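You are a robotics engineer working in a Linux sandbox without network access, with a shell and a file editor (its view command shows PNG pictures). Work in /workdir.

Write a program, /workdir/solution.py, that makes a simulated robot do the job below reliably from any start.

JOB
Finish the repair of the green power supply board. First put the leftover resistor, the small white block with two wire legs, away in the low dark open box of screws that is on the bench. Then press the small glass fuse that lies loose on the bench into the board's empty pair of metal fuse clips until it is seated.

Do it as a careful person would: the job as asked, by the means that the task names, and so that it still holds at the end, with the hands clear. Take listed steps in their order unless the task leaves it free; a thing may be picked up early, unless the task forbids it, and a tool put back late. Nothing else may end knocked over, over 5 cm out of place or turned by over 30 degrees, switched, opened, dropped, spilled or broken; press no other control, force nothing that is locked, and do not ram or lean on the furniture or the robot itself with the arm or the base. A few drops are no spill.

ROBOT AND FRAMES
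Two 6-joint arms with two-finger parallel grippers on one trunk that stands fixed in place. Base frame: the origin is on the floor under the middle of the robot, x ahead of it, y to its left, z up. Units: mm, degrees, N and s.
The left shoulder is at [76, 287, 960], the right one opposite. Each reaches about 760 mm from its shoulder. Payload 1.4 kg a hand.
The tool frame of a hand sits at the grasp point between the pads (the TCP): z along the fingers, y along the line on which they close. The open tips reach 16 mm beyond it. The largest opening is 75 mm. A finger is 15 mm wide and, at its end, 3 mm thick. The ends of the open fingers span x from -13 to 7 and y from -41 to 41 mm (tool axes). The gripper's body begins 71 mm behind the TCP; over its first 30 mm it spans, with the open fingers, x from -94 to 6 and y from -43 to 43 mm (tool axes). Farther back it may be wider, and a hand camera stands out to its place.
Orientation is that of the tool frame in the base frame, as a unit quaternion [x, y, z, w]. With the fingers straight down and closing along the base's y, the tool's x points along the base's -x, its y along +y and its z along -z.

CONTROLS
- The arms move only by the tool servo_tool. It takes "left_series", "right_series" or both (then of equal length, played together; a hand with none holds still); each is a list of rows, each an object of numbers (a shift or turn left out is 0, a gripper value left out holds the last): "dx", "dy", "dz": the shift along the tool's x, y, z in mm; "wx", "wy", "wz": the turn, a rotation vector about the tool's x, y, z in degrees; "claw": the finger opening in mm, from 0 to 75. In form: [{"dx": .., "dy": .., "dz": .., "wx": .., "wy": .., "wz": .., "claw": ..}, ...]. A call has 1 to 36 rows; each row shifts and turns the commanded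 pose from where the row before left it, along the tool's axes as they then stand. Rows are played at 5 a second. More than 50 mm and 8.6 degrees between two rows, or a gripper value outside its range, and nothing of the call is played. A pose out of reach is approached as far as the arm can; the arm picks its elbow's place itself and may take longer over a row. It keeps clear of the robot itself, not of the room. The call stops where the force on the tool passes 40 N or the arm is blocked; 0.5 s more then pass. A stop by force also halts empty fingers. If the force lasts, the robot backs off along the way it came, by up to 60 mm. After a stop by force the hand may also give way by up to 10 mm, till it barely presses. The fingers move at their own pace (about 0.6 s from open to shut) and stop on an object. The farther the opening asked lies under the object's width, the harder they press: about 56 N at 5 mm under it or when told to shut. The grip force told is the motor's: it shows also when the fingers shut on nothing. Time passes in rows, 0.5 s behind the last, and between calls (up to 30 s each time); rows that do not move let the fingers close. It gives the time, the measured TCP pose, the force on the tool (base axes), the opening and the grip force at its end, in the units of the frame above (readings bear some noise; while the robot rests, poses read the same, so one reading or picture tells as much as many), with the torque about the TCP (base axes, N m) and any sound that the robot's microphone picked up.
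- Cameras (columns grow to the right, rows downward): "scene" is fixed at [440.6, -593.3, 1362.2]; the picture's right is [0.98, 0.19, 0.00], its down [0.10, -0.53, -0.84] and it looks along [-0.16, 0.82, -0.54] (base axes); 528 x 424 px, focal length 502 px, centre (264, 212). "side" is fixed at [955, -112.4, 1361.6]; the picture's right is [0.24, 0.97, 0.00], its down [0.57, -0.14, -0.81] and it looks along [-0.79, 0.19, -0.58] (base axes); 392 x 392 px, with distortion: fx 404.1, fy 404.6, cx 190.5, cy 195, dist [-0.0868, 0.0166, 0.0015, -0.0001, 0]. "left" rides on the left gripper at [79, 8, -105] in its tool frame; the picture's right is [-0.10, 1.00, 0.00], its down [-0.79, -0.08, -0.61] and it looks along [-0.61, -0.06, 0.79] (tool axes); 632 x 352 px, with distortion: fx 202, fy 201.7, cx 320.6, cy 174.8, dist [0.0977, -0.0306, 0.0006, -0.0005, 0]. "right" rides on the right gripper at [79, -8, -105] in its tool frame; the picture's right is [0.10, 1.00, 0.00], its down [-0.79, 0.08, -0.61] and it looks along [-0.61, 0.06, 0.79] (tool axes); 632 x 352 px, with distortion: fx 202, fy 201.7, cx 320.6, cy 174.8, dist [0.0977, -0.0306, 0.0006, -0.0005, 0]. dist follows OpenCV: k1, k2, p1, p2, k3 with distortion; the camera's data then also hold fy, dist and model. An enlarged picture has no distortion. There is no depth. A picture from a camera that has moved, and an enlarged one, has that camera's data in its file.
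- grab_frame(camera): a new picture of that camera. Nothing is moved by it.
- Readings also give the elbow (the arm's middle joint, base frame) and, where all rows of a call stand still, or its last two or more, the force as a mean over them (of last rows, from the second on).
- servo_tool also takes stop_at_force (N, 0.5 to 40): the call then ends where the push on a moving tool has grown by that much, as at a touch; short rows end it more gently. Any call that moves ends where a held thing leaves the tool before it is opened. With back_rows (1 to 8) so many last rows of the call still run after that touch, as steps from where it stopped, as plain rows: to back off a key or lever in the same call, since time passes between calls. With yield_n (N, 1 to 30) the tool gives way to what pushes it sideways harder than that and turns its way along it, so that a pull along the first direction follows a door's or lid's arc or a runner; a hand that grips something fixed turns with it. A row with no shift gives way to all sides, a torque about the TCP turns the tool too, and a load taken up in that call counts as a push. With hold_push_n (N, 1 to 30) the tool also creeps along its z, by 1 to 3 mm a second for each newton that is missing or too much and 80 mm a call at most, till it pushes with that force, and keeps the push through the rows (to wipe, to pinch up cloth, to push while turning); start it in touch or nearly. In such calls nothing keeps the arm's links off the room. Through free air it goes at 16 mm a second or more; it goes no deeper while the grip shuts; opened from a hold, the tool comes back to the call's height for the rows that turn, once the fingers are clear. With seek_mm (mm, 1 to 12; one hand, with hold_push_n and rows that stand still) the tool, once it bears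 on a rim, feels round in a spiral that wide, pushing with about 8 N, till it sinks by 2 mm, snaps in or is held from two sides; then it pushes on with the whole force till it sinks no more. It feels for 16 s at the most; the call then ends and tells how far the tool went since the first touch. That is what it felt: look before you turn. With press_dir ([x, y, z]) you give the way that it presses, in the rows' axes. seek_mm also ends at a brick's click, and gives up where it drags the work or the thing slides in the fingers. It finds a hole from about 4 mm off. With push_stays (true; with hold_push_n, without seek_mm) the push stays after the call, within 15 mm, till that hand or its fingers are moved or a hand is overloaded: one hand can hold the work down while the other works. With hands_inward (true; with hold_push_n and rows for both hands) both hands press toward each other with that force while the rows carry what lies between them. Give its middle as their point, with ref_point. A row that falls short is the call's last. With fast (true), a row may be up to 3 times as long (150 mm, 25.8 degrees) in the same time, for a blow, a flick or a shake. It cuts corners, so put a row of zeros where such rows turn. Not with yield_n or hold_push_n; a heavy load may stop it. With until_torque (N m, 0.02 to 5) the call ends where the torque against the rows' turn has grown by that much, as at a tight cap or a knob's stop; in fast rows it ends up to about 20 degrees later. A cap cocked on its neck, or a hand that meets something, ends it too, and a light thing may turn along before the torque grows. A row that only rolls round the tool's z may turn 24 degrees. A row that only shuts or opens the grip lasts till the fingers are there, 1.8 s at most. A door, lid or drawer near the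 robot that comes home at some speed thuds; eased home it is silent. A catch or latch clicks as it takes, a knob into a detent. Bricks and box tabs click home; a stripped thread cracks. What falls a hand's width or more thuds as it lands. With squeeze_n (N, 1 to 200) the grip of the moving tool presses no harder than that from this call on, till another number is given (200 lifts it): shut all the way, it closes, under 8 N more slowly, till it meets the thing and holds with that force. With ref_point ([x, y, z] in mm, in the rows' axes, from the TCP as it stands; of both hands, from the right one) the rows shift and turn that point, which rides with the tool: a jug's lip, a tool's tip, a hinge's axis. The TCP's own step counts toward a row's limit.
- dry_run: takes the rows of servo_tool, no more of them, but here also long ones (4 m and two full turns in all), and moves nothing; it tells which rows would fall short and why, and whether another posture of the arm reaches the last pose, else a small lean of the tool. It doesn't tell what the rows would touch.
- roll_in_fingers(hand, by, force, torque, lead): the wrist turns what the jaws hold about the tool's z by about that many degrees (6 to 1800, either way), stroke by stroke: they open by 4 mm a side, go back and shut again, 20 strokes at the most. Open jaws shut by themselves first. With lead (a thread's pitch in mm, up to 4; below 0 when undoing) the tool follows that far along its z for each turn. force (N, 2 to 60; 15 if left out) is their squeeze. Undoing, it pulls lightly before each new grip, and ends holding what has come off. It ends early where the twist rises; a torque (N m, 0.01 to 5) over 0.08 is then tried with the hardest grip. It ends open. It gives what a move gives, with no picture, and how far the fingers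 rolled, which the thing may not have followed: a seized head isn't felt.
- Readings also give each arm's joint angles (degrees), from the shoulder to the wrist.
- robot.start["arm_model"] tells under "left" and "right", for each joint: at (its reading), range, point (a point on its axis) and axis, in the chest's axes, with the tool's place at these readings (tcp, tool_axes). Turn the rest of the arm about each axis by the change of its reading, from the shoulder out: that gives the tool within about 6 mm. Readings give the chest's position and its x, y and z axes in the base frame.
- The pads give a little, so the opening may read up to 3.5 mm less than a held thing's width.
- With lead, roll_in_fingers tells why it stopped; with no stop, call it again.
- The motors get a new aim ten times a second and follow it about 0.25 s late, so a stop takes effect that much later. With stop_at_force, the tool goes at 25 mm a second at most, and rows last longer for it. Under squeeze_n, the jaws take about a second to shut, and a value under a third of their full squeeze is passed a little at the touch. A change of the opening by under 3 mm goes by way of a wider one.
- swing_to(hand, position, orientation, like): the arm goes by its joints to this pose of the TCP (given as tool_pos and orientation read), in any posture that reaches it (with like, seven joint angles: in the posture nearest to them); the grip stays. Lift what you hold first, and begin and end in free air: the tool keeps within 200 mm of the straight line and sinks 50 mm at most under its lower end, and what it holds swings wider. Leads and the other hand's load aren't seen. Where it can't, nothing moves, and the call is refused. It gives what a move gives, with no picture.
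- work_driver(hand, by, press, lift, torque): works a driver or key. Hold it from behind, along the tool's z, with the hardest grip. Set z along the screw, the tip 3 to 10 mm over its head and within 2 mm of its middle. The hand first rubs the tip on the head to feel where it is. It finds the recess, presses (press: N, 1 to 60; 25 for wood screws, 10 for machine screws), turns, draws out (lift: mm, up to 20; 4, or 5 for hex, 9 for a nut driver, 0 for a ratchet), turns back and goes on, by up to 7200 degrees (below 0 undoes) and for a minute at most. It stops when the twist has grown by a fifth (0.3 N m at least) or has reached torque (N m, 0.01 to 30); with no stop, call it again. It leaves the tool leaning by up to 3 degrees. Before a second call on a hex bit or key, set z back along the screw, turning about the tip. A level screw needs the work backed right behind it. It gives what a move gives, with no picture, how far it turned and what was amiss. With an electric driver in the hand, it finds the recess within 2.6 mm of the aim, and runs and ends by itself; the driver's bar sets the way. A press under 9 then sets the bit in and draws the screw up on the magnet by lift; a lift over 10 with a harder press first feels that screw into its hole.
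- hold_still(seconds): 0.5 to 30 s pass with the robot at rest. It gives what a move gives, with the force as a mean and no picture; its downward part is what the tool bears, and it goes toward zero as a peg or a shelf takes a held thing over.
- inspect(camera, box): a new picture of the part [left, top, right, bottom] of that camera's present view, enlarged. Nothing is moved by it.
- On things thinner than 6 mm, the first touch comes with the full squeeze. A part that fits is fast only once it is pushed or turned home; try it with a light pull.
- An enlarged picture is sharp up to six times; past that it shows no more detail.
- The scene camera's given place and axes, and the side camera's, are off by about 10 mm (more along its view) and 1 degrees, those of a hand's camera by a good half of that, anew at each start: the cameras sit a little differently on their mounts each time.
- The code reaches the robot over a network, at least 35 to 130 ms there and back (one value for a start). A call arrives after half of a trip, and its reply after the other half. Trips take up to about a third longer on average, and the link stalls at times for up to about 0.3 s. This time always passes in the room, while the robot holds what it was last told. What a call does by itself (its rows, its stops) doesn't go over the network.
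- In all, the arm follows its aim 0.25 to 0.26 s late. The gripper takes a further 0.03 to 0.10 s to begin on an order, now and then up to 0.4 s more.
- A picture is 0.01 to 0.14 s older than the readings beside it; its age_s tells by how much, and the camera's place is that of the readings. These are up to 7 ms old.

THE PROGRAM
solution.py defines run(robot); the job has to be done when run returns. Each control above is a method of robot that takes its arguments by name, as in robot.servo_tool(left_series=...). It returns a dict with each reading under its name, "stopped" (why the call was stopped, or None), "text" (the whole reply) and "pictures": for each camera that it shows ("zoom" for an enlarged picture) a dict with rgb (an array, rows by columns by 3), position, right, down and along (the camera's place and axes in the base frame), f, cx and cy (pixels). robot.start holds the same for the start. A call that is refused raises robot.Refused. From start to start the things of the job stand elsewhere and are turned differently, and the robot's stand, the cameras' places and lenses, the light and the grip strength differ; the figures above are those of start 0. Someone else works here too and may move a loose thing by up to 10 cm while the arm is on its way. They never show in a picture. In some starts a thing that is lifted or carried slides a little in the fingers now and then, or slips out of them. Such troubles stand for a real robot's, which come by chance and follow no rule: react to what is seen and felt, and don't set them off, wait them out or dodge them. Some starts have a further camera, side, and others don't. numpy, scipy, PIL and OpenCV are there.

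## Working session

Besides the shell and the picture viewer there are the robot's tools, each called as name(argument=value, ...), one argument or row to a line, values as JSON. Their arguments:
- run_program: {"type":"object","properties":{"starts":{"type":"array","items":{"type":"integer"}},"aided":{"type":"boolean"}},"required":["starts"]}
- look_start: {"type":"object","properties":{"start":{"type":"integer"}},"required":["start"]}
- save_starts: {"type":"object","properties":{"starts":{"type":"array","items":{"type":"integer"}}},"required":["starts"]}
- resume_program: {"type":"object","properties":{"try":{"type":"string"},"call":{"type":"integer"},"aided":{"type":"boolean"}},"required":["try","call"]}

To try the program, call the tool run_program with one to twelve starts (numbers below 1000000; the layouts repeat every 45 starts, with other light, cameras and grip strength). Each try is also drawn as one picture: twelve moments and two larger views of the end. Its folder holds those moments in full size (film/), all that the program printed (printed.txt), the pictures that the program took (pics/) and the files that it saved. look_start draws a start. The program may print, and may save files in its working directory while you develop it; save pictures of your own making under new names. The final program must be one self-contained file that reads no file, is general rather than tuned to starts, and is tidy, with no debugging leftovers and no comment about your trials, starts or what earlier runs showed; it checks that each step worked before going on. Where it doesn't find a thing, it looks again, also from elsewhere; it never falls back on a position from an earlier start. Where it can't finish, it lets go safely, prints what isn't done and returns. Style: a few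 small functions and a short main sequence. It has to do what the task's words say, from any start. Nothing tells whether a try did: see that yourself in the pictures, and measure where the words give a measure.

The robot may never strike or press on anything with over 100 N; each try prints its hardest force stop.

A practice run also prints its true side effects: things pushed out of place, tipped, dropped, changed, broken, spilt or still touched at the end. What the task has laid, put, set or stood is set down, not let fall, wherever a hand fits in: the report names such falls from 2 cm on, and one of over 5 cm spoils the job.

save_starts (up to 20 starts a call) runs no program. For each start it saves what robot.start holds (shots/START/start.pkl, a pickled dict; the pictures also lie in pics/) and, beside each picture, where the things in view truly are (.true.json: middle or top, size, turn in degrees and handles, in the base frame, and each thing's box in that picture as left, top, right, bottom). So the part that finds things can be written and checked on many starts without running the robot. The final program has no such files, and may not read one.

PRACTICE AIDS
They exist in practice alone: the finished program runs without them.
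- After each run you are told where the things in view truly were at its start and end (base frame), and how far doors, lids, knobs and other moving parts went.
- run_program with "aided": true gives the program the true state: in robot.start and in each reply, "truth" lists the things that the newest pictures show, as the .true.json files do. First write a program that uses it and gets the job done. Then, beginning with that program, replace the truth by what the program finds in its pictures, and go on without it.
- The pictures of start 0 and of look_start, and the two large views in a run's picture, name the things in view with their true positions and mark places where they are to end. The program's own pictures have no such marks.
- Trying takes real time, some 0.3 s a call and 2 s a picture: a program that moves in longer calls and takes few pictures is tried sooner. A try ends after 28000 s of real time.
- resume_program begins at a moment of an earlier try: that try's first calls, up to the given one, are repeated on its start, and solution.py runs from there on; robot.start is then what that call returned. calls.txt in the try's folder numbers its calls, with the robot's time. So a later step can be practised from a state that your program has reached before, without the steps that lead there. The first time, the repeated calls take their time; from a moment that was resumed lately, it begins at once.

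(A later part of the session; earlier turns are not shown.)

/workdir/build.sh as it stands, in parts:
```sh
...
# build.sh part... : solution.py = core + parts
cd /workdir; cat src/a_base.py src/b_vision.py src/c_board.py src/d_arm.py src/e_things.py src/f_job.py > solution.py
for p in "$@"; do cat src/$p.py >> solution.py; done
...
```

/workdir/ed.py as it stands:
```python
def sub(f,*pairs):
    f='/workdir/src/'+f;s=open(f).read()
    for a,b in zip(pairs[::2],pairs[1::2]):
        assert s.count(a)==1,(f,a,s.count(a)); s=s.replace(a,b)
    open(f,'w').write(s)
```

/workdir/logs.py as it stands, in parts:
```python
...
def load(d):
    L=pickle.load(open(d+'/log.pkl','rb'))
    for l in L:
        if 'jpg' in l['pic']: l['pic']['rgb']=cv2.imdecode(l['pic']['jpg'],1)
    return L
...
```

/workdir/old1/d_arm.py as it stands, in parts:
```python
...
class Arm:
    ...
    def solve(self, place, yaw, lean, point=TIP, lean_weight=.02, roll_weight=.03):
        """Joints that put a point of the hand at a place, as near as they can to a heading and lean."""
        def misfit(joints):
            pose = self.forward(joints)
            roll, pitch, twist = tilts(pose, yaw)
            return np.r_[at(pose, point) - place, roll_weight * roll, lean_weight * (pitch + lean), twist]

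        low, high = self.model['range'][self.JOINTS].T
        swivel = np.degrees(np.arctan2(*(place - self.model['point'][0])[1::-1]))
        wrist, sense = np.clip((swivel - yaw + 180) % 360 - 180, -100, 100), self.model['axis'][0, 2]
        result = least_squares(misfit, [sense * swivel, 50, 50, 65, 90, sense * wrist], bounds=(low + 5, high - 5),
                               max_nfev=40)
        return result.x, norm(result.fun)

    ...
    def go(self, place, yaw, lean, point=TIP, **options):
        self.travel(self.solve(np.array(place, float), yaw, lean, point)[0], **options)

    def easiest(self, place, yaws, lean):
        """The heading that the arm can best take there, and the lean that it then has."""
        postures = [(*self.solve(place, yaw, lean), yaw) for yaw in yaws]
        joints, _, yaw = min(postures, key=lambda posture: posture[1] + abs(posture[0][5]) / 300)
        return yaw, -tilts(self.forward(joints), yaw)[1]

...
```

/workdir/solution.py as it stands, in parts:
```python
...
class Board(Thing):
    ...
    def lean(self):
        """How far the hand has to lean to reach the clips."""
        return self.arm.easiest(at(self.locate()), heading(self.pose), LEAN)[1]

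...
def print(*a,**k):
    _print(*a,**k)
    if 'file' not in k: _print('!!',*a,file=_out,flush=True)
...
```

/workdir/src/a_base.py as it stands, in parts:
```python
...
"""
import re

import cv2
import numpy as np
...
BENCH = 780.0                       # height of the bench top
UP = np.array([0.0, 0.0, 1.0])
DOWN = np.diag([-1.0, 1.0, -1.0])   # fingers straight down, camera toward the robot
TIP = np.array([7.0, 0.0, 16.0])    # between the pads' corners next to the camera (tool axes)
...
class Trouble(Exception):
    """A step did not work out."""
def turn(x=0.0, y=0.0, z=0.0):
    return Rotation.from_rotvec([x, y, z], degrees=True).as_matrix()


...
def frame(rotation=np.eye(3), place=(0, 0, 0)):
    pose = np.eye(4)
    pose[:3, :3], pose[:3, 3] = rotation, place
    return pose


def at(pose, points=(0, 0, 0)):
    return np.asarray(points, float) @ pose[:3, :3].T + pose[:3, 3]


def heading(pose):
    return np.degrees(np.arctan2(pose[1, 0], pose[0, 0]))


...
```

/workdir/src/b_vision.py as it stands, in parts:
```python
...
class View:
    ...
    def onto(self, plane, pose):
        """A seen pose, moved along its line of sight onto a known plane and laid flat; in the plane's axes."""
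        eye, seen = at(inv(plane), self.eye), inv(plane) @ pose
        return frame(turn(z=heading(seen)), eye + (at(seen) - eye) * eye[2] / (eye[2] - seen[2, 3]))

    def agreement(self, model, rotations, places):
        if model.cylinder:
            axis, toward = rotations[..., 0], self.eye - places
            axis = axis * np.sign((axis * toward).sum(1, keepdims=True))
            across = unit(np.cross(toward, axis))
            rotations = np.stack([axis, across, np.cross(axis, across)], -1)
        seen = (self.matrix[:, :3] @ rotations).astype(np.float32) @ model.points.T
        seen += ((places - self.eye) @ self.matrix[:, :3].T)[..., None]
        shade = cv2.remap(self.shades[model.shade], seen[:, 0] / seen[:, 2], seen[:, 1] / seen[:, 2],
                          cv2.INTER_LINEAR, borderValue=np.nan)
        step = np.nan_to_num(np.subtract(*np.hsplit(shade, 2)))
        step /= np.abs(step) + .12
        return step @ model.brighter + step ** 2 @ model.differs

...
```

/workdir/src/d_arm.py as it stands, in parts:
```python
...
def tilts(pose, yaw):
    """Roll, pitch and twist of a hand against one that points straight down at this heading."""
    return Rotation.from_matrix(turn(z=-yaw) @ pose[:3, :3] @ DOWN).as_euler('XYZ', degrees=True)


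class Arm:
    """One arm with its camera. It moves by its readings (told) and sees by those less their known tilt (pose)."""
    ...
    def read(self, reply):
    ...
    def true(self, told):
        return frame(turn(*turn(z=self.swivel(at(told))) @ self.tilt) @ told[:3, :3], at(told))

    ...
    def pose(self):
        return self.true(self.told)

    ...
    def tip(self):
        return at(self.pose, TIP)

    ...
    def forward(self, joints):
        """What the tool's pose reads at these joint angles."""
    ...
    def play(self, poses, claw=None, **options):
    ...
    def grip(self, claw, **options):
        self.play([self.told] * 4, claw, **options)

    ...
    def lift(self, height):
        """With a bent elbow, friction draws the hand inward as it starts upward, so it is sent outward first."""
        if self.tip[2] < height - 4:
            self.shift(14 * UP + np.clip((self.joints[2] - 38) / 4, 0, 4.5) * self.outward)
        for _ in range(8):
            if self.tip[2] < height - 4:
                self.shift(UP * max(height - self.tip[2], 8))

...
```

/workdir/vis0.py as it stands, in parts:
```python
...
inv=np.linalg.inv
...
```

```bash
cd /workdir; cat src/d_arm.py; cat src/e_things.py
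```

```text
# ---------------------------------------------------------------- moving

def told_camera(picture):
    axes = Rotation.from_matrix(np.transpose([picture[key] for key in ('right', 'down', 'along')]))
    return frame(axes.as_matrix(), picture['position'])


def tilts(pose, yaw):
    """Roll, pitch and twist of a hand against one that points straight down at this heading."""
    return Rotation.from_matrix(turn(z=-yaw) @ pose[:3, :3] @ DOWN).as_euler('XYZ', degrees=True)


class Arm:
    """One arm with its camera. It moves by its readings (told) and sees by those less their known tilt (pose)."""
    JOINTS = [0, 1, 3, 4, 5, 6]
    LEAST_ELBOW = 33    # a straighter arm cannot be steered

    def __init__(self, robot, side):
        self.robot, self.side, self.out = robot, side, 1 if side == 'left' else -1
        self.held, self.snapped, self.tilt = None, False, np.zeros(3)
        self.model = {key: np.array(value, float) for key, value in robot.start['arm_model'][side].items()}
        self.chest = np.array(robot.start['chest position'])
        self.picture = robot.start['pictures'][side]
        self.read(robot.start)
        self.told_mount = self.mount = inv(self.told) @ told_camera(self.picture)

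    def read(self, reply):
        self.told = frame(Rotation.from_quat(reply[self.side + '_orientation']).as_matrix(),
                          reply[self.side + '_tool_pos'])
        self.joints = np.array(reply[self.side + '_joint angles'])[self.JOINTS]
        self.opening = reply[self.side + '_opening']
        for sound in re.findall(r'\b(snap|pop)\b', reply['text']):
            self.snapped = sound == 'snap'
        return reply

    def swivel(self, place):
        return np.degrees(np.arctan2(*(place - self.model['point'][0])[1::-1]))

    def true(self, told):
        return frame(turn(*turn(z=self.swivel(at(told))) @ self.tilt) @ told[:3, :3], at(told))

    @property
    def pose(self):
        return self.true(self.told)

    @property
    def tip(self):
        return at(self.pose, TIP)

    @property
    def outward(self):
        return turn(z=self.swivel(self.tip))[:, 0]

    def level_by(self, seen):
        """Learn the tilt of the readings from the seen pose of something level; gives that pose anew."""
        in_hand = inv(self.pose) @ seen
        self.tilt += np.degrees(np.cross(seen[:3, 2], UP)) @ turn(z=self.swivel(at(self.told)))
        return self.pose @ in_hand

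    def look(self, point, zoom):
        """An enlarged picture about a point."""
        picture = self.picture
        lens = np.array([[picture['f'], 0, picture['cx']], [0, picture['f'], picture['cy']], [0, 0, 1]])
        ray = at(inv(self.pose @ self.mount), point)
        ray[2] = max(ray[2], .6 * norm(ray[:2]))
        middle = cv2.projectPoints(ray[None], np.zeros(3), np.zeros(3), lens, np.array(picture['dist']))[0].ravel()
        size = np.array(picture['rgb'].shape[1::-1])
        half = size / zoom / 2
        middle = middle.clip(half, size - half)
        reply = self.robot.inspect(camera=self.side, box=np.r_[middle - half, middle + half].tolist())
        self.told = told_camera(reply['pictures']['zoom']) @ inv(self.told_mount)
        return View(reply['pictures']['zoom'], self.pose @ self.mount)

    def forward(self, joints):
        """What the tool's pose reads at these joint angles."""
        model = self.model
        rotation, place = model['tool_axes'].T, model['tcp']
        for i, angle in reversed(list(zip(self.JOINTS, joints))):
            swing = cv2.Rodrigues(unit(model['axis'][i]) * np.radians(angle - model['at'][i]))[0]
            rotation, place = swing @ rotation, swing @ (place - model['point'][i]) + model['point'][i]
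        return frame(rotation, place + self.chest)

    def solve(self, place, yaw, lean, roll=0, point=TIP):
        """Joints that put a point of the hand at a place, as near as they can to a heading, lean and roll."""
        def misfit(joints):
            pose = self.true(self.forward(joints))
            return np.r_[at(pose, point) - place, (tilts(pose, yaw) - (roll, -lean, 0)) * (.3, .2, 1)]

        low, high = (self.model['range'][self.JOINTS] + (5, -5)).T
        low[2], swivel = self.LEAST_ELBOW, self.swivel(place)
        wrist = np.clip((swivel - yaw + 180) % 360 - 180, -100, 100)
        result = least_squares(misfit, [-self.out * swivel, 50, 60, 55, 90, -self.out * wrist], bounds=(low, high), max_nfev=60)
        return result.x, norm(result.fun)

    def easiest(self, place, yaw, lean):
        """The heading along an axis that the arm can best take there, and the lean and roll that it then has."""
        postures = [(*self.solve(place, either, lean), either) for either in (yaw, yaw + 180)]
        joints, _, yaw = min(postures, key=lambda posture: posture[1] + abs(posture[0][5]) / 30)
        roll, pitch, _ = tilts(self.true(self.forward(joints)), yaw)
        return yaw, -pitch, roll

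    def play(self, poses, claw=None, **options):
        rows = []
        for before, after in zip([self.told] + poses, poses):
            step = inv(before) @ after
            rows.append(dict(zip(('dx', 'dy', 'dz', 'wx', 'wy', 'wz'), np.r_[at(step), angles(step[:3, :3])].tolist())))
            if claw is not None:
                rows[-1]['claw'] = float(claw)
        for first in range(0, len(rows), 36):
            reply = self.read(self.robot.servo_tool(**{self.side + '_series': rows[first:first + 36]}, **options))
            if self.held is not None and self.opening < 2.5:
                self.held = None
                raise Trouble('the part slipped out of the fingers')
            if reply['stopped']:
                raise Trouble(reply['stopped'])

    def shift(self, offset):
        parts = np.linspace(0, 1, int(norm(offset) / 25) + 2)[1:]
        self.play([frame(place=np.multiply(offset, part)) @ self.told for part in parts])

    def go(self, place, yaw, lean, roll=0, point=TIP, claw=None):
        """Go to a posture joint by joint, never lower than its lower end."""
        joints, _ = self.solve(np.array(place, float), yaw, lean, roll, point)
        lowest = min(self.forward(joints)[2, 3], self.told[2, 3])
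        for count in range(1, 80):
            poses = [self.forward(step) for step in np.linspace(self.joints, joints, count + 1)[1:]]
            for pose in poses:
                pose[2, 3] = max(pose[2, 3], lowest)
            steps = [inv(before) @ after for before, after in zip([self.told] + poses, poses)]
            if all(norm(at(step)) < 35 and norm(angles(step[:3, :3])) < 8 for step in steps):
                break
        self.play(poses, claw)

    def stroke(self, way, depth):
        """One quick move to a touch and a push beyond it, slanted inward as the soft joints give way outward."""
        touch = frame(place=way) @ self.told
        self.play([touch, frame(place=-depth * (UP + .45 * self.outward)) @ touch])

    def grip(self, claw, **options):
        self.play([self.told] * 4, claw, **options)

    def press(self, force, seconds):
        self.play([self.told] * int(5 * seconds), hold_push_n=force, press_dir=(-self.told[2, :3]).tolist())

    def lift(self, height):
        """With a bent elbow, friction draws the hand inward as it starts upward, so it is sent outward first."""
        if self.tip[2] < height - 4:
            self.shift(14 * UP + np.clip((self.joints[2] - 38) / 4, 0, 4.5) * self.outward)
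        for _ in range(8):
            if self.tip[2] < height - 4:
                self.shift(UP * max(height - self.tip[2], 8))

    def rise(self):
        """Straight up out of whatever is round the fingers, then over everything, leaning if need be."""
        self.lift(BENCH + 75)
        if self.tip[2] < BENCH + 105:
            yaw = heading(self.pose @ frame(DOWN))
            self.go(np.r_[self.tip[:2], BENCH + 120], yaw, -tilts(self.pose, yaw)[1])

    def lower(self, error, gap, until=lambda: False):
        """Step down to a gap over a target, or onto what is in the way, steering by error(); gives what is left of it.

        The joints' play allows no step back up."""
        heights = []
        while True:
            miss = error()
            heights.append(self.tip[2])
            if -miss[2] < gap or until() or len(heights) > 6 and heights[-6] - heights[-1] < 3:
                return miss
            self.shift(np.r_[.6 * miss[:2], -np.clip((-miss[2] - gap) / 4, 3, 12)])


# ---------------------------------------------------------------- the things

class Thing:
    """Something on the bench, with the pose at which the hand's camera saw it last (None once it is lost)."""
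    VIEWPOINTS = [(0, 0), (70, 70), (70, -70), (0, 140), (0, -140), (-70, 0)]
    GRIP_TURN = 0

    def __init__(self, arm):
        self.arm, self.pose = arm, None
        self.viewpoints = list(np.add(self.AREA, self.VIEWPOINTS))

    def search(self):
        """Look from one place after another; the next search begins at the next one."""
        for _ in self.viewpoints:
            x, y = self.viewpoints[0]
            self.viewpoints = self.viewpoints[1:] + self.viewpoints[:1]
            self.arm.rise()
            self.arm.go((x, y, BENCH + 190), 0, 0)
            self.pose = self.find(self.arm.look((x + 30, y, BENCH), 2))
            if self.pose is not None:
                return
        raise Trouble(f'the {self.NAME} is not to be seen')

    def locate(self):
        if self.pose is None:
            self.search()
        return self.pose

    def keep(self, pose, sure):
        self.pose = pose if sure else None
        if not sure:
            raise Trouble(f'the {self.NAME} is not where it was')

    def approach(self, heights, lean, point=TIP, claw=None):
        """Come down over the thing, lined up with it and looking again at each height; gives the heading."""
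        place = at(self.locate())
        yaw = self.arm.easiest(place, heading(self.pose) + self.GRIP_TURN, lean)[0]
        self.arm.rise()
        for height in heights:
            self.arm.go(at(self.pose) + height * UP, yaw, lean, point, claw)
            self.track(25 if height > 55 else 10)
            yaw = nearest(heading(self.pose) + self.GRIP_TURN, yaw)
        return yaw


class Box(Thing):
    NAME, AREA, RIM = 'box', (400, 220), BENCH + 52

    def find(self, wide):
        fits = []
        for spot in spots(wide, self.RIM - 22, dark_patch, 2):
            view = self.arm.look(spot, 2.5)
            for yaw in range(0, 180, 30):
                pose, mark = view.fit(BOX, frame(turn(z=yaw), spot + 22 * UP), 25, 20, (5, 5, 25))
                fits.append((view.at_height(self.RIM, pose), mark))
        return best_of(fits, .56)

    def track(self, reach=12):
        view = self.arm.look(at(self.pose), 1.5)
        pose, mark = view.fit(BOX, self.pose, max(reach, 12), 12, (6, 6, 8))
        self.keep(view.at_height(self.RIM, pose), mark > .4)


class Board(Thing):
    NAME, AREA, SEAT = 'board', (380, -60), frame(place=4.6 * UP)

    def find(self, wide):
        for spot in spots(wide, BOARD_HEIGHT, green_patch, 2):
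            pose, count = fit_board(self.arm.look(spot, 3.5), frame(place=spot) @ inv(BOARD_MIDDLE), 180, 150)
            if count >= 12:
                return self.arm.level_by(pose)

    def track(self, reach=10):
        pose, count = fit_board(self.arm.look(at(self.pose, (0, 22, 0)), 2.2), self.pose, 10, reach + 15)
        self.keep(pose, count >= 9)

    def lean(self):
        """How far the hand has to lean to reach the clips."""
        return self.arm.easiest(at(self.locate()), heading(self.pose), LEAN)[1]

    def way_to_clips(self, point, behind=0):
        """From a point of the hand to the middle of the clips, or so far behind it; measured anew."""
        self.track()
        way = -turn(z=heading(self.pose)) @ at(inv(self.pose) @ self.arm.pose, point)
        return way - turn(z=self.arm.yaw) @ (behind, 0, 0)

    def tip_height(self):
        return at(inv(self.pose), self.arm.tip)[2]

    def fuse_shift(self):
        """How far along the clips the fuse lies off their middle."""
        seat = self.pose @ self.SEAT
        view = self.arm.look(at(seat), 6)
        seen, mark = view.fit(GLASS, seat, 5, 0, (0, 8, 4))
        return view.onto(seat, seen)[0, 3] if mark > .55 else 0


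class Part(Thing):
    floor = BENCH

    def find(self, wide):
        fits = []
        for spot in spots(wide, BENCH + self.RADIUS, lone_speck, 6):
            fits.append(self.arm.look(spot, 6).fit(self.FAR, frame(place=spot), 9, 25, (0, 5, 90)))
            if fits[-1][1] > .42:
                break
        return best_of(fits, .3)

    def track(self, reach=5):
        """Close to the fingers and in their shadow, a weak match leaves the pose as it is."""
        view = self.arm.look(at(self.pose), 4 if reach > 10 or self.RADIUS > 4 else 6)
        pose, mark = view.fit(self.FAR if reach > 10 else self.NEAR, self.pose, reach, 15, (0, 6, max(reach / 2, 4)))
        if mark > .28 or self.arm.tip[2] > self.floor + 25:
            self.keep(view.at_height(self.floor + self.RADIUS, pose), mark > .2)


class Resistor(Part):
    NAME, AREA, FAR, NEAR, RADIUS, WIDTH, OPENING = 'resistor', (330, 140), RESISTOR, RESISTOR, 4.5, 10, 21


class Fuse(Part):
    NAME, AREA, FAR, NEAR, RADIUS, WIDTH, OPENING = 'fuse', (370, -170), FUSE, GLASS, 2.6, 5.2, 14


class FuseByItsEnds(Fuse):
    GRIP_TURN, WIDTH, OPENING = 90, 20, 36


def best_of(fits, least):
    pose, mark = max(fits, key=lambda found: found[1], default=(None, 0))
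    return pose if mark > least else None
```

```bash
cd /workdir; cat src/f_job.py; cat src/hooks.py; cat src/resume.py
```

```text
# ---------------------------------------------------------------- the job

def calibrate(arm):
    """Find where the camera sits on the hand, from the fingertips seen against bare bench."""
    for y in (430, 330, 500):
        arm.go((410, arm.out * y, BENCH + 105), 0, 0, claw=55)
        view, model = arm.look(arm.tip, 5), Shape(finger_shape(arm.opening))
        tips, _ = view.fit(model, arm.pose @ frame(place=TIP), 16, 22, (0, 0, 2))
        tips, mark = view.fit(model, tips, 1, 2, (0, 0, 1))
        if mark > .72:
            arm.mount = frame(place=TIP) @ inv(tips) @ view.camera
            arm.bare_spot = np.array([440, arm.out * y, BENCH])
            return
    raise Trouble('the fingertips are not to be seen')


def pick_up(arm, part, lean, behind):
    """Set the fingers' corners on the bench, so far behind the part's middle, and close them."""
    def error(reach=5):
        part.track(reach)
        return at(part.pose) - turn(z=yaw) @ (behind, 0, part.RADIUS) - arm.tip

    def set_down(gap):
        arm.lower(error, gap)
        arm.press(3, 2)
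        part.floor = arm.tip[2]
        return error(8) @ turn(z=yaw)

    yaw = part.approach((110, 55), lean, claw=part.OPENING + 10)
    set_down(8)    # only a touch tells where the bench is, and with it how far off the part lies
    for slack in (.5, .7, .9):
        arm.lift(part.floor + 24)
        arm.grip(part.OPENING)
        along, across, _ = set_down(3)
        if abs(along) < slack * part.RADIUS and abs(across) < (part.OPENING - part.WIDTH) / 3:
            break
    else:
        raise Trouble(f'the fingers do not get round the {part.NAME}')
    held, part.pose = arm.in_hand(at(part.pose)), None
    arm.close_on()
    if abs(arm.opening - part.WIDTH + 1.1) > 1:
        arm.grip(part.OPENING)
        raise Trouble(f'the fingers did not get the {part.NAME}')
    arm.held = held
    arm.lift(part.floor + 25)


def put_down(arm, yaw=0, lean=LEAN):
    """Lay what the hand holds on the bare bench; gives its pose there."""
    arm.rise()
    for height in (120, 30):
        arm.go(arm.bare_spot + height * UP, yaw, lean)
    arm.press(3, 4.4)
    pose = frame(turn(z=arm.yaw), at(arm.pose @ arm.held))
    arm.let_go(arm.opening + 10, 28)
    return pose


def put_away_resistor(arm, box, resistor):
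    def error():
        box.track()
        return at(box.pose) - at(arm.pose @ arm.held) - turn(z=yaw) @ (3, 0, 0)

    box.locate()
    if arm.held is None:
        pick_up(arm, resistor, 15, 4)
    yaw = box.approach((85, 40), 15, at(arm.held))
    arm.lower(error, 0)
    arm.press(3, 4.4)
    if arm.tip[2] > box.RIM - 15:
        raise Trouble('the resistor does not go down into the box')
    arm.let_go(18, box.RIM + 30 - arm.tip[2])


def room_behind(lean):
    """How far behind the clips' middle the fingers' corners fit between the clips."""
    return 58 / lean


def measure_held(arm):
    """The camera cannot tell whether the fuse sits higher or farther ahead; closing fingers mostly change its height."""
    guess = arm.pose @ arm.held
    view = arm.look(at(guess), 6)
    seen, mark = view.fit(GLASS, guess, 4, 0, (0, 6, 2))
    if mark > .45:
        back, _, above = at(inv(guess), view.eye)
        raised = guess @ frame(place=UP * np.clip(-.65 * view.onto(guess, seen)[0, 3] * above / back, -2, 2))
        arm.held = inv(arm.pose) @ raised @ frame(place=at(view.onto(raised, seen)))


def lay_in_clips(arm, board, fuse):
    """Bring the fuse in level, and let it go only once it is down between the clips' walls."""
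    def error():
        return board.way_to_clips(at(arm.held))

    def fingers_down():
        return board.tip_height() < 5.5

    lean = board.lean()
    if arm.held is None:
        pick_up(arm, fuse, np.clip(27, lean - 6, lean), room_behind(lean) + .5)
    yaw = board.approach((85, 50), LEAN, at(arm.held))
    for _ in range(6):
        arm.lower(error, 28)
        measure_held(arm)
        along, across, height = -arm.lower(error, 7.5, fingers_down) @ turn(z=yaw)
        if (height < 7.5 or fingers_down()) and abs(along) < 2 and abs(across) < np.clip(10.5 - 1.1 * height, .7, 1.7):
            return arm.let_go(15, 28)
        arm.lift(arm.tip[2] + 32)
    raise Trouble('the fuse does not go down between the clips')


def press_home(arm, board):
    """Press on the glass with the corners of the shut fingers; tells whether the clips snapped.

    It takes a quick stroke: under a slow push the wrist gives way and the fingers roll the fuse."""
    behind, strokes = room_behind(board.lean()), [20, 28]
    if norm(arm.tip - at(board.pose)) > 60:
        board.approach((85, 50), LEAN)
    arm.grip(0)
    for _ in range(8):
        miss = arm.lower(lambda: board.way_to_clips(TIP, behind), 13, lambda: arm.snapped)
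        if norm(miss[:2]) < 1.6 and not arm.snapped:
            arm.stroke(miss * (.6, .6, 1) + 7 * UP, strokes.pop(0))
        arm.lift(arm.tip[2] + 30)
        if arm.snapped or not strokes:
            return arm.snapped
    raise Trouble('the fingers do not get onto the fuse')


def take_from_clips(arm, board):
    """Tells whether the fuse was there."""
    behind = room_behind(board.lean())
    yaw = board.approach((85,), LEAN, claw=11)
    shift = board.fuse_shift()
    for _ in range(6):
        along, across, height = -arm.lower(lambda: board.way_to_clips(TIP, behind), 6.5) @ turn(z=yaw)
        if abs(along) < 1.5 and abs(across) < 2 and height < 6.5:
            arm.close_on()
            board.track()
            held = arm.in_hand(at(board.pose @ board.SEAT, (shift, 0, 0)))
            arm.lift(arm.tip[2] + 28)
            if arm.opening > 2.5:
                arm.held = held
                return
            arm.grip(11)
        else:
            arm.lift(arm.tip[2] + 28)
    raise Trouble('the fuse does not come out of the clips')


def roll_fuse(arm, fuse):
    """Lay the fuse down, take it by its ends, and lay it down again an eighth of a turn on."""
    ends = FuseByItsEnds(arm)
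    ends.pose = put_down(arm, 25)
    persist(pick_up, arm, ends, 2, 5)
    fuse.pose = put_down(arm, arm.yaw, 42) @ frame(turn(z=90))


def seat_fuse(arm, board, fuse):
    """The clips take the fuse only if it comes in level and the right way up, which cannot be seen."""
    for failures in range(14):
        persist(lay_in_clips, arm, board, fuse)
        if persist(press_home, arm, board):
            return
        print('The clips did not snap; taking the fuse out again.')
        persist(take_from_clips, arm, board)
        if failures:
            roll_fuse(arm, fuse)
    raise Trouble('the fuse does not snap into the clips')


def park(arm):
    if arm.held is not None:
        put_down(arm)
    arm.rise()
    arm.go((250, 400 * arm.out, 1000), 0, 0)


def persist(step, arm, *things):
    """Try a step till it has worked, going up and clear after each failure."""
    for _ in range(4):
        try:
            return step(arm, *things)
        except Trouble as trouble:
            print(f'Trying again, as {trouble}.')
            arm.rise()
    return step(arm, *things)


def run(robot):
    left, right = Arm(robot, 'left'), Arm(robot, 'right')
    to_do = ['put the resistor in the box', 'seat the fuse']
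    try:
        for arm in (left, right):
            if arm.pose[2, 3] < 950:
                arm.shift((-60, 0, 70))
        park(right)
        persist(calibrate, left)
        persist(put_away_resistor, left, Box(left), Resistor(left))
        to_do.pop(0)
        park(left)
        persist(calibrate, right)
        seat_fuse(right, Board(right), Fuse(right))
        to_do.pop(0)
        park(right)
    except Trouble as trouble:
        print(f'Giving up, as {trouble}.')
        for arm in (left, right):
            with suppress(Trouble):
                persist(park, arm)
    print('Not done: ' + ', '.join(to_do) if to_do else 'Done.')


import pickle, sys, time, traceback
np.set_printoptions(precision=1, suppress=True, linewidth=200)
LOG=[];TRUTH={};ARM=[None]
_out=open('trace.txt','w')
def say(*a):
    print(*a,file=_out,flush=True)
def where(k=2):
    f=sys._getframe(k);n=[]
    while f and f.f_code.co_name not in('run','persist','_run'):
        if f.f_code.co_name not in ('error','<listcomp>','play','look','move','way_to_clips','<lambda>'): n.append(f.f_code.co_name)
        f=f.f_back
    return '.'.join(n[::-1][-3:])
_read=Arm.read
def read(self,reply):
    self.reply=reply;self.F=np.array(reply[self.side+'_ft_force'])
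    for t in reply.get('truth') or []: TRUTH[t['name']]=t
    return _read(self,reply)
Arm.read=read
class Spy:
    def __init__(s,r): s.r=r
    def __getattr__(s,n): return getattr(s.r,n)
    def inspect(s,**k): s.last=s.r.inspect(**k);return s.last
_look=Arm.look
def look(self,point,zoom):
    if not isinstance(self.robot,Spy): self.robot=Spy(self.robot)
    v=_look(self,point,zoom);r=self.robot.last;ARM[0]=self
    for t in r.get('truth') or []: TRUTH[t['name']]=t
    if 'heard' in r['text']: say('INSPECT HEARD',r['text'][-200:])
    pic=dict(r['pictures']['zoom']);pic['jpg']=cv2.imencode('.png',pic.pop('rgb'))[1]
    LOG.append(dict(tag=where()+'_'+self.side[0],cam=self.side,pic=pic,pose=self.pose,camera=v.camera,w=self.opening,truth=[t for t in r.get('truth') or [] if any(k in t['name'] for k in('fuse','resistor','screws','supply'))],zoom=zoom,point=point,clock=self.reply['clock'],held=self.held,tilt=self.tilt.copy(),fits=[]))
    say('  look',len(LOG)-1,LOG[-1]['tag'],np.array(point),zoom,[(t['name'][-5:],t['centre'],t['yaw'],t['tilt']) for t in LOG[-1]['truth']])
    return v
Arm.look=look
_play=Arm.play
def play(self,poses,claw=None,**o):
    p0=at(self.told)
    try: _play(self,poses,claw,**o)
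    finally:
        r=self.reply;o.pop('press_dir',0)
        extra=[l for l in r['text'].split('\n') if not l.startswith(('left_','right_','chest','clock','truth')) and 'joints allow' not in l and l.strip()]
        say('t%.1f'%r['clock'],self.side[0],where(),'d',at(poses[-1])-p0,'got',at(self.told)-p0,'tip',self.tip,'F',self.F,'w',self.opening,o or '',('STOP '+r['stopped']) if r['stopped'] else '',' '.join(extra)[:300])
Arm.play=play
_fit=View.fit
def fit(self,model,guess,*a):
    p,m=_fit(self,model,guess,*a);name=[k for k,v in globals().items() if v is model] or ['FINGER']
    LOG[-1]['fits'].append((name[0],guess,a,p,m))
    say('   #%d'%(len(LOG)-1),name[0],'%.2f'%m,at(p),'yaw %.1f'%heading(p),'moved',at(p)-at(guess),'tool',at(inv(ARM[0].pose)@p))
    return p,m
View.fit=fit
_fb=fit_board
def fit_board(view,guess,*a):
    p,n=_fb(view,guess,*a);A=ARM[0];rel=inv(p)@A.pose
    LOG[-1]['fits'].append(('BOARD',guess,a,p,n))
    say('   #%d'%(len(LOG)-1),'BOARD',n,at(p),'yaw %.1f'%heading(p),'tip',at(rel,TIP),'tilts',tilts(rel,nearest(0,heading(rel@frame(DOWN)))  if abs(heading(rel@frame(DOWN)))<90 else 180),*(('fuse',at(rel@A.held),(rel@A.held)[1:3,0]*57.3) if A.held is not None else ()))
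    return p,n
_print=print
def print(*a,**k):
    _print(*a,**k)
    if 'file' not in k: _print('!!',*a,file=_out,flush=True)
_run=run
def run(robot):
    try: _run(robot)
    except Exception: print(traceback.format_exc()[-600:])
    finally: pickle.dump(LOG,open('log.pkl','wb'))

def resumed(robot, side, rundir, index):
    """dev: an Arm and the board pose as they were at a look of an earlier try"""
    n=int(rundir.split('start')[-1]);st=pickle.load(open(f'/workdir/shots/{n}/start.pkl','rb'))
    class R:
        start=st
        def __getattr__(s,k): return getattr(robot,k)
    A=Arm(R(),side);L=pickle.load(open(f'/workdir/runs/{rundir}/log.pkl','rb'));l=L[index]
    A.mount=inv(l['pose'])@l['camera'];A.held=l['held'];A.tilt=l.get('tilt',np.zeros(3)).copy();A.read(robot.servo_tool(**{side+'_series':[{}]}))
    B=Board(A);B.pose=[f[3] for k in L[:index+1] for f in k['fits'] if f[0]=='BOARD' and f[4]>9][-1]
    return A,B
def tf():
    t=TRUTH.get('glass fuse');return t and (t['centre'],t['yaw'],t['tilt'])
def where_fuse(A,B,reach=8):
    B.track();v=A.look(at(B.pose),6);b=B.pose
    p,m=v.fit(GLASS,b@frame(place=(0,0,4.6)),reach,0,(0,8,8));e=at(inv(b),v.eye);q=at(inv(b)@p);q=e+(q-e)*(4.6-e[2])/(q[2]-e[2])
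    say('FUSE at',q,'%.2f'%m,tf(),'snapped',A.snapped);return q
```

```bash
cd /workdir; cat old2/f_job.py; cat old2/e_things.py | head -120; cat ff.sh; cat src/x8.py
```

```text
# ---------------------------------------------------------------- the job

def calibrate(arm):
    """Find where the camera sits on the hand, from the fingertips seen against bare bench."""
    for y in (430, 330, 500):
        arm.go((410, arm.out * y, BENCH + 105), 0, 0, claw=55)
        view, model = arm.look(arm.tip, 5), Shape(finger_shape(arm.opening))
        tips, _ = view.fit(model, arm.pose @ frame(place=TIP), 16, 22, (0, 0, 2))
        tips, mark = view.fit(model, tips, 1, 2, (0, 0, 1))
        if mark > .72:
            arm.mount = frame(place=TIP) @ inv(tips) @ view.camera
            return
    raise Trouble('the fingertips are not to be seen')


def pick_up(arm, part, lean, ahead):
    """Set the fingers' corners on the bench, so far behind the part's middle, and close them."""
    def error(reach=5):
        part.track(reach)
        return at(part.pose) - turn(z=yaw) @ (ahead, 0, part.RADIUS) - arm.tip

    def set_down(gap):
        arm.lower(error, gap)
        arm.press(3, 2)
        part.floor = arm.tip[2]
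        return error(8) @ turn(z=yaw)

    yaw = part.approach((110, 55), lean, claw=part.OPENING + 10)
    set_down(8)    # only a touch tells where the bench is, and with it how far off the part lies
    for slack in (.5, .7, .9):
        arm.lift(part.floor + 24)
        arm.grip(part.OPENING)
        along, across, _ = set_down(3)
        if abs(along) < slack * part.WIDTH / 2 and abs(across) < part.WIDTH / 2:
            break
    else:
        raise Trouble(f'the fingers do not get round the {part.name}')
    held = inv(arm.pose) @ part.pose
    axis = held[:3, 0] * np.sign(held[0, 0])
    for squeeze in (4, 20):
        arm.grip(0, squeeze_n=squeeze)
    if abs(arm.opening - part.WIDTH + 1.1) > 1:
        arm.grip(part.OPENING)
        raise Trouble(f'the fingers did not get the {part.name}')
    arm.held = frame(turn(y=-np.degrees(np.arctan2(axis[2], axis[0]))) @ DOWN, at(held) * (1, 0, 1))
    arm.lift(part.floor + 25)


def lay_in_box(arm, box):
    def error():
        box.track()
        return at(box.pose) - at(arm.pose @ arm.held)

    arm.rise()
    box.approach((85, 40), 15, at(arm.held))
    arm.lower(error, 0)
    arm.press(3, 4.4)
    if arm.tip[2] > box.pose[2, 3] - 12:
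        raise Trouble('the resistor does not go down into the box')
    arm.held = None
    arm.grip(18)
    arm.lift(box.pose[2, 3] + 30)


def put_away_resistor(arm, box, resistor):
    box.search()
    if arm.held is None:
        resistor.search()
        pick_up(arm, resistor, 15, 4)
    lay_in_box(arm, box)


def measure_held(arm):
    """The camera cannot tell whether the fuse sits higher or farther ahead; closing fingers mostly change its height."""
    guess = arm.pose @ arm.held
    view = arm.look(at(guess), 6)
    seen, mark = view.fit(GLASS, guess, 4, 0, (0, 6, 2))
    if mark > .45:
        back, _, above = at(inv(guess), view.eye)
        raised = guess @ frame(place=UP * np.clip(-.85 * view.onto(guess, seen)[0, 3] * above / back, -2.5, 2.5))
        arm.held = inv(arm.pose) @ raised @ frame(place=at(view.onto(raised, seen)))


def lay_in_clips(arm, board):
    """Let the fuse go only once it is down between the clips' walls; gives the hand's heading."""
    def error():
        return board.way_to_clips(at(arm.held))

    arm.rise()
    yaw = board.approach((85, 50), LEAN, at(arm.held))
    for _ in range(6):
        arm.lower(error, 28)
        measure_held(arm)
        along, across, down = arm.lower(error, 7.5) @ turn(z=yaw)
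        if abs(along) < 2 and abs(across) < 1.7 and -down < 8.5:
            arm.held = None
            arm.grip(15)
            arm.lift(arm.tip[2] + 28)
            return yaw
        arm.lift(arm.tip[2] + 32)
    raise Trouble('the fuse does not go down between the clips')


def press_home(arm, board, yaw, ahead):
    """Press on the glass with the corners of the shut fingers till the clips snap.

    It takes one quick stroke: under a slow push the wrist gives way and the fingers roll the fuse."""
    def error():
        return board.way_to_clips(TIP) - turn(z=yaw) @ (ahead, 0, 0)

    arm.look(at(board.pose), 6)
    arm.grip(0)
    strokes = [20, 28, 36]
    for _ in range(8):
        miss = arm.lower(error, 13, until=lambda: arm.snapped)
        if norm(miss[:2]) < 1.6 and not arm.snapped:
            arm.stroke(miss * (.6, .6, 1) + 7 * UP, strokes.pop(0))
            board.track()
        arm.lift(arm.tip[2] + 30)
        board.track()
        arm.look(at(board.pose), 6)
        if arm.snapped:
            return
        if not strokes:
            break
    raise Trouble('the fuse did not snap in')


def seat_fuse(arm, board, fuse):
    board.search()
    lean = arm.easiest(at(board.pose), heading(board.pose), LEAN)[1]
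    ahead = 58 / lean    # a hand that leans more needs more room behind the fingers
    if arm.held is None:
        fuse.search()
        pick_up(arm, fuse, min(lean, 27), ahead)
    press_home(arm, board, lay_in_clips(arm, board), ahead)


def park(arm):
    arm.rise()
    arm.go((250, 400 * arm.out, 1000), 0, 0)


def persist(step, arm, *things):
    """Try a step till it has worked, going up and clear after each failure."""
    for tries_left in reversed(range(5)):
        try:
            return step(arm, *things)
        except Trouble as trouble:
            print(f'{step.__name__}: {trouble}')
            if not tries_left or 'snap' in str(trouble):
                raise
            arm.rise()


def run(robot):
    left, right = Arm(robot, 'left'), Arm(robot, 'right')
    try:
        for arm in (left, right):
            if arm.pose[2, 3] < 950:
                arm.shift((-60, 0, 70))
        park(right)
        calibrate(left)
        persist(put_away_resistor, left, Box(left), Resistor(left))
        park(left)
        calibrate(right)
        persist(seat_fuse, right, Board(right), Fuse(right))
        park(right)
        print('Done.')
    except Trouble as trouble:
        print('Not done:', trouble)


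# ---------------------------------------------------------------- the things

class Thing:
    """Something on the bench, with the pose at which the hand's camera saw it last."""
    VIEWPOINTS = [(0, 0), (70, 70), (70, -70), (0, 140), (0, -140), (-70, 0)]

    def __init__(self, arm):
        self.arm, self.pose, self.name = arm, None, type(self).__name__.lower()
        self.viewpoints = list(np.add(self.AREA, self.VIEWPOINTS))

    def search(self):
        """Look from one place after another; the next search begins at the next one."""
        for _ in self.viewpoints:
            x, y = self.viewpoints[0]
            self.viewpoints = self.viewpoints[1:] + self.viewpoints[:1]
            self.arm.go((x, y, BENCH + 190), 0, 0)
            self.pose = self.find(self.arm.look((x + 30, y, BENCH), 2))
            if self.pose is not None:
                return
        raise Trouble(f'the {self.name} is not to be seen')

    def keep(self, pose, sure):
        if not sure:
            raise Trouble(f'the {self.name} is not where it was')
        self.pose = pose

    def approach(self, heights, lean, point=TIP, claw=None):
        """Come down over the thing, lined up with it and looking again at each height; gives the heading."""
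        yaw = self.arm.easiest(at(self.pose), heading(self.pose), lean)[0]
        for height in heights:
            self.arm.go(at(self.pose) + height * UP, yaw, lean, point=point, claw=claw)
            self.track(25 if height > 50 else 10)
            yaw = nearest(heading(self.pose), yaw)
        return yaw


class Box(Thing):
    AREA = (400, 220)

    def find(self, wide):
        fits = []
        for spot in spots(wide, BENCH + 30, dark_patch, 2):
            view = self.arm.look(spot, 2.5)
            fits += [view.fit(BOX, frame(turn(z=yaw), spot + 22 * UP), 25, 20, (5, 5, 25)) for yaw in range(0, 180, 30)]
        return best_of(fits, .56)

    def track(self, reach=9):
        guess = frame(turn(z=heading(self.pose)), at(self.pose))
        pose, mark = self.arm.look(at(guess), 1.5).fit(BOX, guess, reach, 12, (6, 6, 8))
        self.keep(pose, mark > .4)


class Board(Thing):
    AREA = (380, -60)

    def find(self, wide):
        for spot in spots(wide, BOARD_HEIGHT, green_patch, 2):
            pose, count = fit_board(self.arm.look(spot, 3.5), frame(place=spot) @ inv(BOARD_MIDDLE), 180, 150)
            if count >= 12:
                return self.arm.level_by(pose)

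    def track(self, reach=10):
        pose, count = fit_board(self.arm.look(at(self.pose, (0, 22, 0)), 2.2), self.pose, 10, reach + 15)
        self.keep(pose, count >= 9)

    def way_to_clips(self, point):
        """From a point of the hand to the middle of the clips, measured anew."""
        self.track()
        return -turn(z=heading(self.pose)) @ at(inv(self.pose) @ self.arm.pose, point)


class Part(Thing):
    floor = BENCH

    def find(self, wide):
        fits = []
        for spot in spots(wide, BENCH + self.RADIUS, lone_speck, 6):
            fits.append(self.arm.look(spot, 6).fit(self.FAR, frame(place=spot), 9, 25, (0, 5, 90)))
            if fits[-1][1] > .42:
                break
        return best_of(fits, .3)

    def track(self, reach=5):
        """Close to the fingers and in their shadow, a weak match leaves the pose as it is."""
        view = self.arm.look(at(self.pose), 4 if reach > 10 or self.RADIUS > 4 else 6)
        pose, mark = view.fit(self.FAR if reach > 10 else self.NEAR, self.pose, reach, 15, (0, 6, max(reach / 2, 4)))
        if mark > .28 or self.arm.tip[2] > self.floor + 25:
            level = frame(place=(self.floor + self.RADIUS) * UP)
            self.keep(level @ view.onto(level, pose), mark > .2)


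class Resistor(Part):
    AREA, FAR, NEAR, RADIUS, WIDTH, OPENING = (330, 140), RESISTOR, RESISTOR, 4.5, 10, 21


class Fuse(Part):
    AREA, FAR, NEAR, RADIUS, WIDTH, OPENING = (370, -170), FUSE, GLASS, 2.6, 5.2, 14


def best_of(fits, least):
    pose, mark = max(fits, key=lambda found: found[1], default=(None, 0))
    return pose if mark > least else None


#!/bin/bash
# ff.sh RUN from to : compact fuse-phase trace
python cmp.py runs/$1 | awk '/ BOARD| B[0-9]+ tip/{f=1} f' | sed -E 's/F\[[^ ]* [^ ]* +([^]]*)\]/F\1/; s/ yaw [-0-9.]* moved \[[^]]*\]//; s/ w[0-9.]+ / /; s/(GLASS|FUSE) ([0-9.]*) \[[^]]*\]/\1 \2/' | sed -n "${2:-1},${3:-999}p" | cut -c1-${4:-165}

def _run(robot):
    A,B=resumed(robot,'right','036_start16',94);A.held=None
    def show(k):
        try: m=B.way_to_clips(TIP)
        except Trouble: m=0
        rel=inv(B.pose)@A.pose
        print(k,at(rel,TIP),tilts(rel,0),A.F,tf(),A.snapped,A.opening);return m
    yaw=nearest(heading(B.pose),heading(A.pose@frame(DOWN)));show(0)
    A.grip(11)
    for k in range(5):
        miss=A.lower(lambda:B.way_to_clips(TIP)-turn(z=yaw)@(2.5,0,0),6)@turn(z=yaw);show(1)
        if abs(miss[0])<2 and abs(miss[1])<2 and -miss[2]<6: break
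        A.lift(A.tip[2]+28)
    for s in (4,20): A.grip(0,squeeze_n=s)
    show(2)
    A.held=inv(A.pose)@B.pose@frame(place=(-.8,0,4.6))
    A.lift(A.tip[2]+28);show(3)
    err=lambda:B.way_to_clips(at(A.held))
    for k in range(4):
        miss=A.lower(err,7.5)@turn(z=yaw);show(4)
        if abs(miss[0])<2 and abs(miss[1])<1.7 and -miss[2]<8.5: break
        A.lift(A.tip[2]+28)
    A.held=None;A.grip(15);A.lift(A.tip[2]+28);show(5)
    A.grip(0)
    miss=A.lower(lambda:B.way_to_clips(TIP)-turn(z=yaw)@(1.5,0,0),12,until=lambda:A.snapped);show(6)
    if not A.snapped:
        touch=frame(place=miss*(.6,.6,1)+7*UP)@A.told
        A.play([touch,frame(place=-24*(UP+.55*A.outward))@touch]);show(7)
```

```bash
cd /workdir; python - <<'EOF'
import ed
ed.sub('a_base.py','import re\n','import re\nfrom contextlib import suppress\n')
ed.sub('b_vision.py','''    def agreement(self''','''    def at_height(self, height, pose):
        level = frame(place=height * UP)
        return level @ self.onto(level, pose)

    def agreement(self''')
ed.sub('d_arm.py',
'self.held, self.snapped, self.tilt = None, False, np.zeros(3)','self.held, self.bare_spot, self.snapped, self.tilt = None, None, False, np.zeros(3)',
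'''    @property
    def outward(self):''','''    @property
    def yaw(self):
        return heading(self.pose @ frame(DOWN))

    @property
    def outward(self):''',
'def solve(self, place, yaw, lean, roll=0, point=TIP):','def solve(self, place, yaw, lean, point=TIP):',
'as near as they can to a heading, lean and roll.','as near as they can to a heading and lean.',
'(tilts(pose, yaw) - (roll, -lean, 0))','(tilts(pose, yaw) + (0, lean, 0))',
'and the lean and roll that it then has.','and the lean that it then has.',
'''        roll, pitch, _ = tilts(self.true(self.forward(joints)), yaw)
        return yaw, -pitch, roll
''','''        return yaw, -tilts(self.true(self.forward(joints)), yaw)[1]
''',
'''            reply = self.read(self.robot.servo_tool(**{self.side + '_series': rows[first:first + 36]}, **options))
''','''            try:
                reply = self.read(self.robot.servo_tool(**{self.side + '_series': rows[first:first + 36]}, **options))
            except self.robot.Refused as refusal:
                raise Trouble(refusal)
''',
'def go(self, place, yaw, lean, roll=0, point=TIP, claw=None):','def go(self, place, yaw, lean, point=TIP, claw=None):',
'yaw, lean, roll, point)','yaw, lean, point)',
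'''        """One quick move to a touch and a push beyond it, slanted inward as the soft joints give way outward."""
        touch = frame(place=way) @ self.told
        self.play([touch, frame(place=-depth * (UP + .45 * self.outward)) @ touch])
''','''        """One quick move to a touch, a push beyond it and back; slanted inward, as the soft joints give way outward."""
        touch, push = frame(place=way) @ self.told, -depth * (UP + .55 * self.outward)
        self.play([frame(place=part * push) @ touch for part in (0, 1, 1, 1, .65, .3)])
''',
'''    def press(self, force, seconds):''','''    def close_on(self):
        for squeeze in (4, 20):
            self.grip(0, squeeze_n=squeeze)

    def in_hand(self, place):
        """The pose in the hand of something that lies level at this place, once it is between the shut fingers."""
        pitch = tilts(self.pose, self.yaw)[1]
        return frame(turn(y=-pitch) @ DOWN, at(inv(self.pose), place) * (1, 0, 1))

    def let_go(self, claw, rise):
        self.held = None
        self.grip(claw)
        self.lift(self.tip[2] + rise)

    def press(self, force, seconds):''',
'''            yaw = heading(self.pose @ frame(DOWN))
            self.go(np.r_[self.tip[:2], BENCH + 120], yaw, -tilts(self.pose, yaw)[1])
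''','''            self.go(np.r_[self.tip[:2], BENCH + 120], self.yaw, -tilts(self.pose, self.yaw)[1])
''')
ed.sub('f_job.py','''    """Tells whether the fuse was there."""
''','')
EOF
./build.sh hooks; python - <<'EOF'
import sys; sys.path.insert(0,'/workdir')
from solution import *
import pickle
st=pickle.load(open('/workdir/shots/16/start.pkl','rb'))
class R: start=st
A=Arm(R(),'right')
j,_=A.solve(np.array([450,-100,800.]),-70,27)
A.told=A.forward(j)
print(A.yaw,tilts(A.pose,A.yaw)); print(np.round(A.pose@A.in_hand(A.tip+(0,0,3)),2))
EOF
cat cmp.py
```

```text
-69.99986946531685 [ -0. -27.  -0.]
[[   0.3    0.9    0.   450. ]
 [  -0.9    0.3    0.  -100. ]
 [   0.     0.     1.   803. ]
 [   0.     0.     0.     1. ]]
import sys,re
# compact trace: join each move with the following BOARD line
o=[]
for l in open(sys.argv[1]+'/trace.txt'):
    l=re.sub(r'\s+',' ',l).replace('[ ','[').strip()
    if l.startswith('look'): continue
    m=re.match(r'(t[\d.]+) (\w) (\S*) ?d (\[.*?\]) got (\[.*?\]) tip \[.*? (\S+) ?\] F (\[.*?\]) w (\S+)(.*)',l)
    if m: o.append('%s %s d%s g%s z%s F%s w%s%s'%(m[1],m[3].split('.')[-2 if m[3].endswith('shift') and '.' in m[3] else -1],m[4],m[5],m[6],m[7],m[8],m[9].replace("'hold_push_n'",'push')));continue
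    m=re.match(r'(#\d+) BOARD (\d+) .*?tip (.*)',l)
    if m: l=' %s B%s tip%s'%(m[1],m[2],m[3].replace('tilts ',''))
    if l.startswith((' #','#')) and o and len(o[-1])<130: o[-1]+=' |'+l
    else: o.append(l)
print('\n'.join(o))
```

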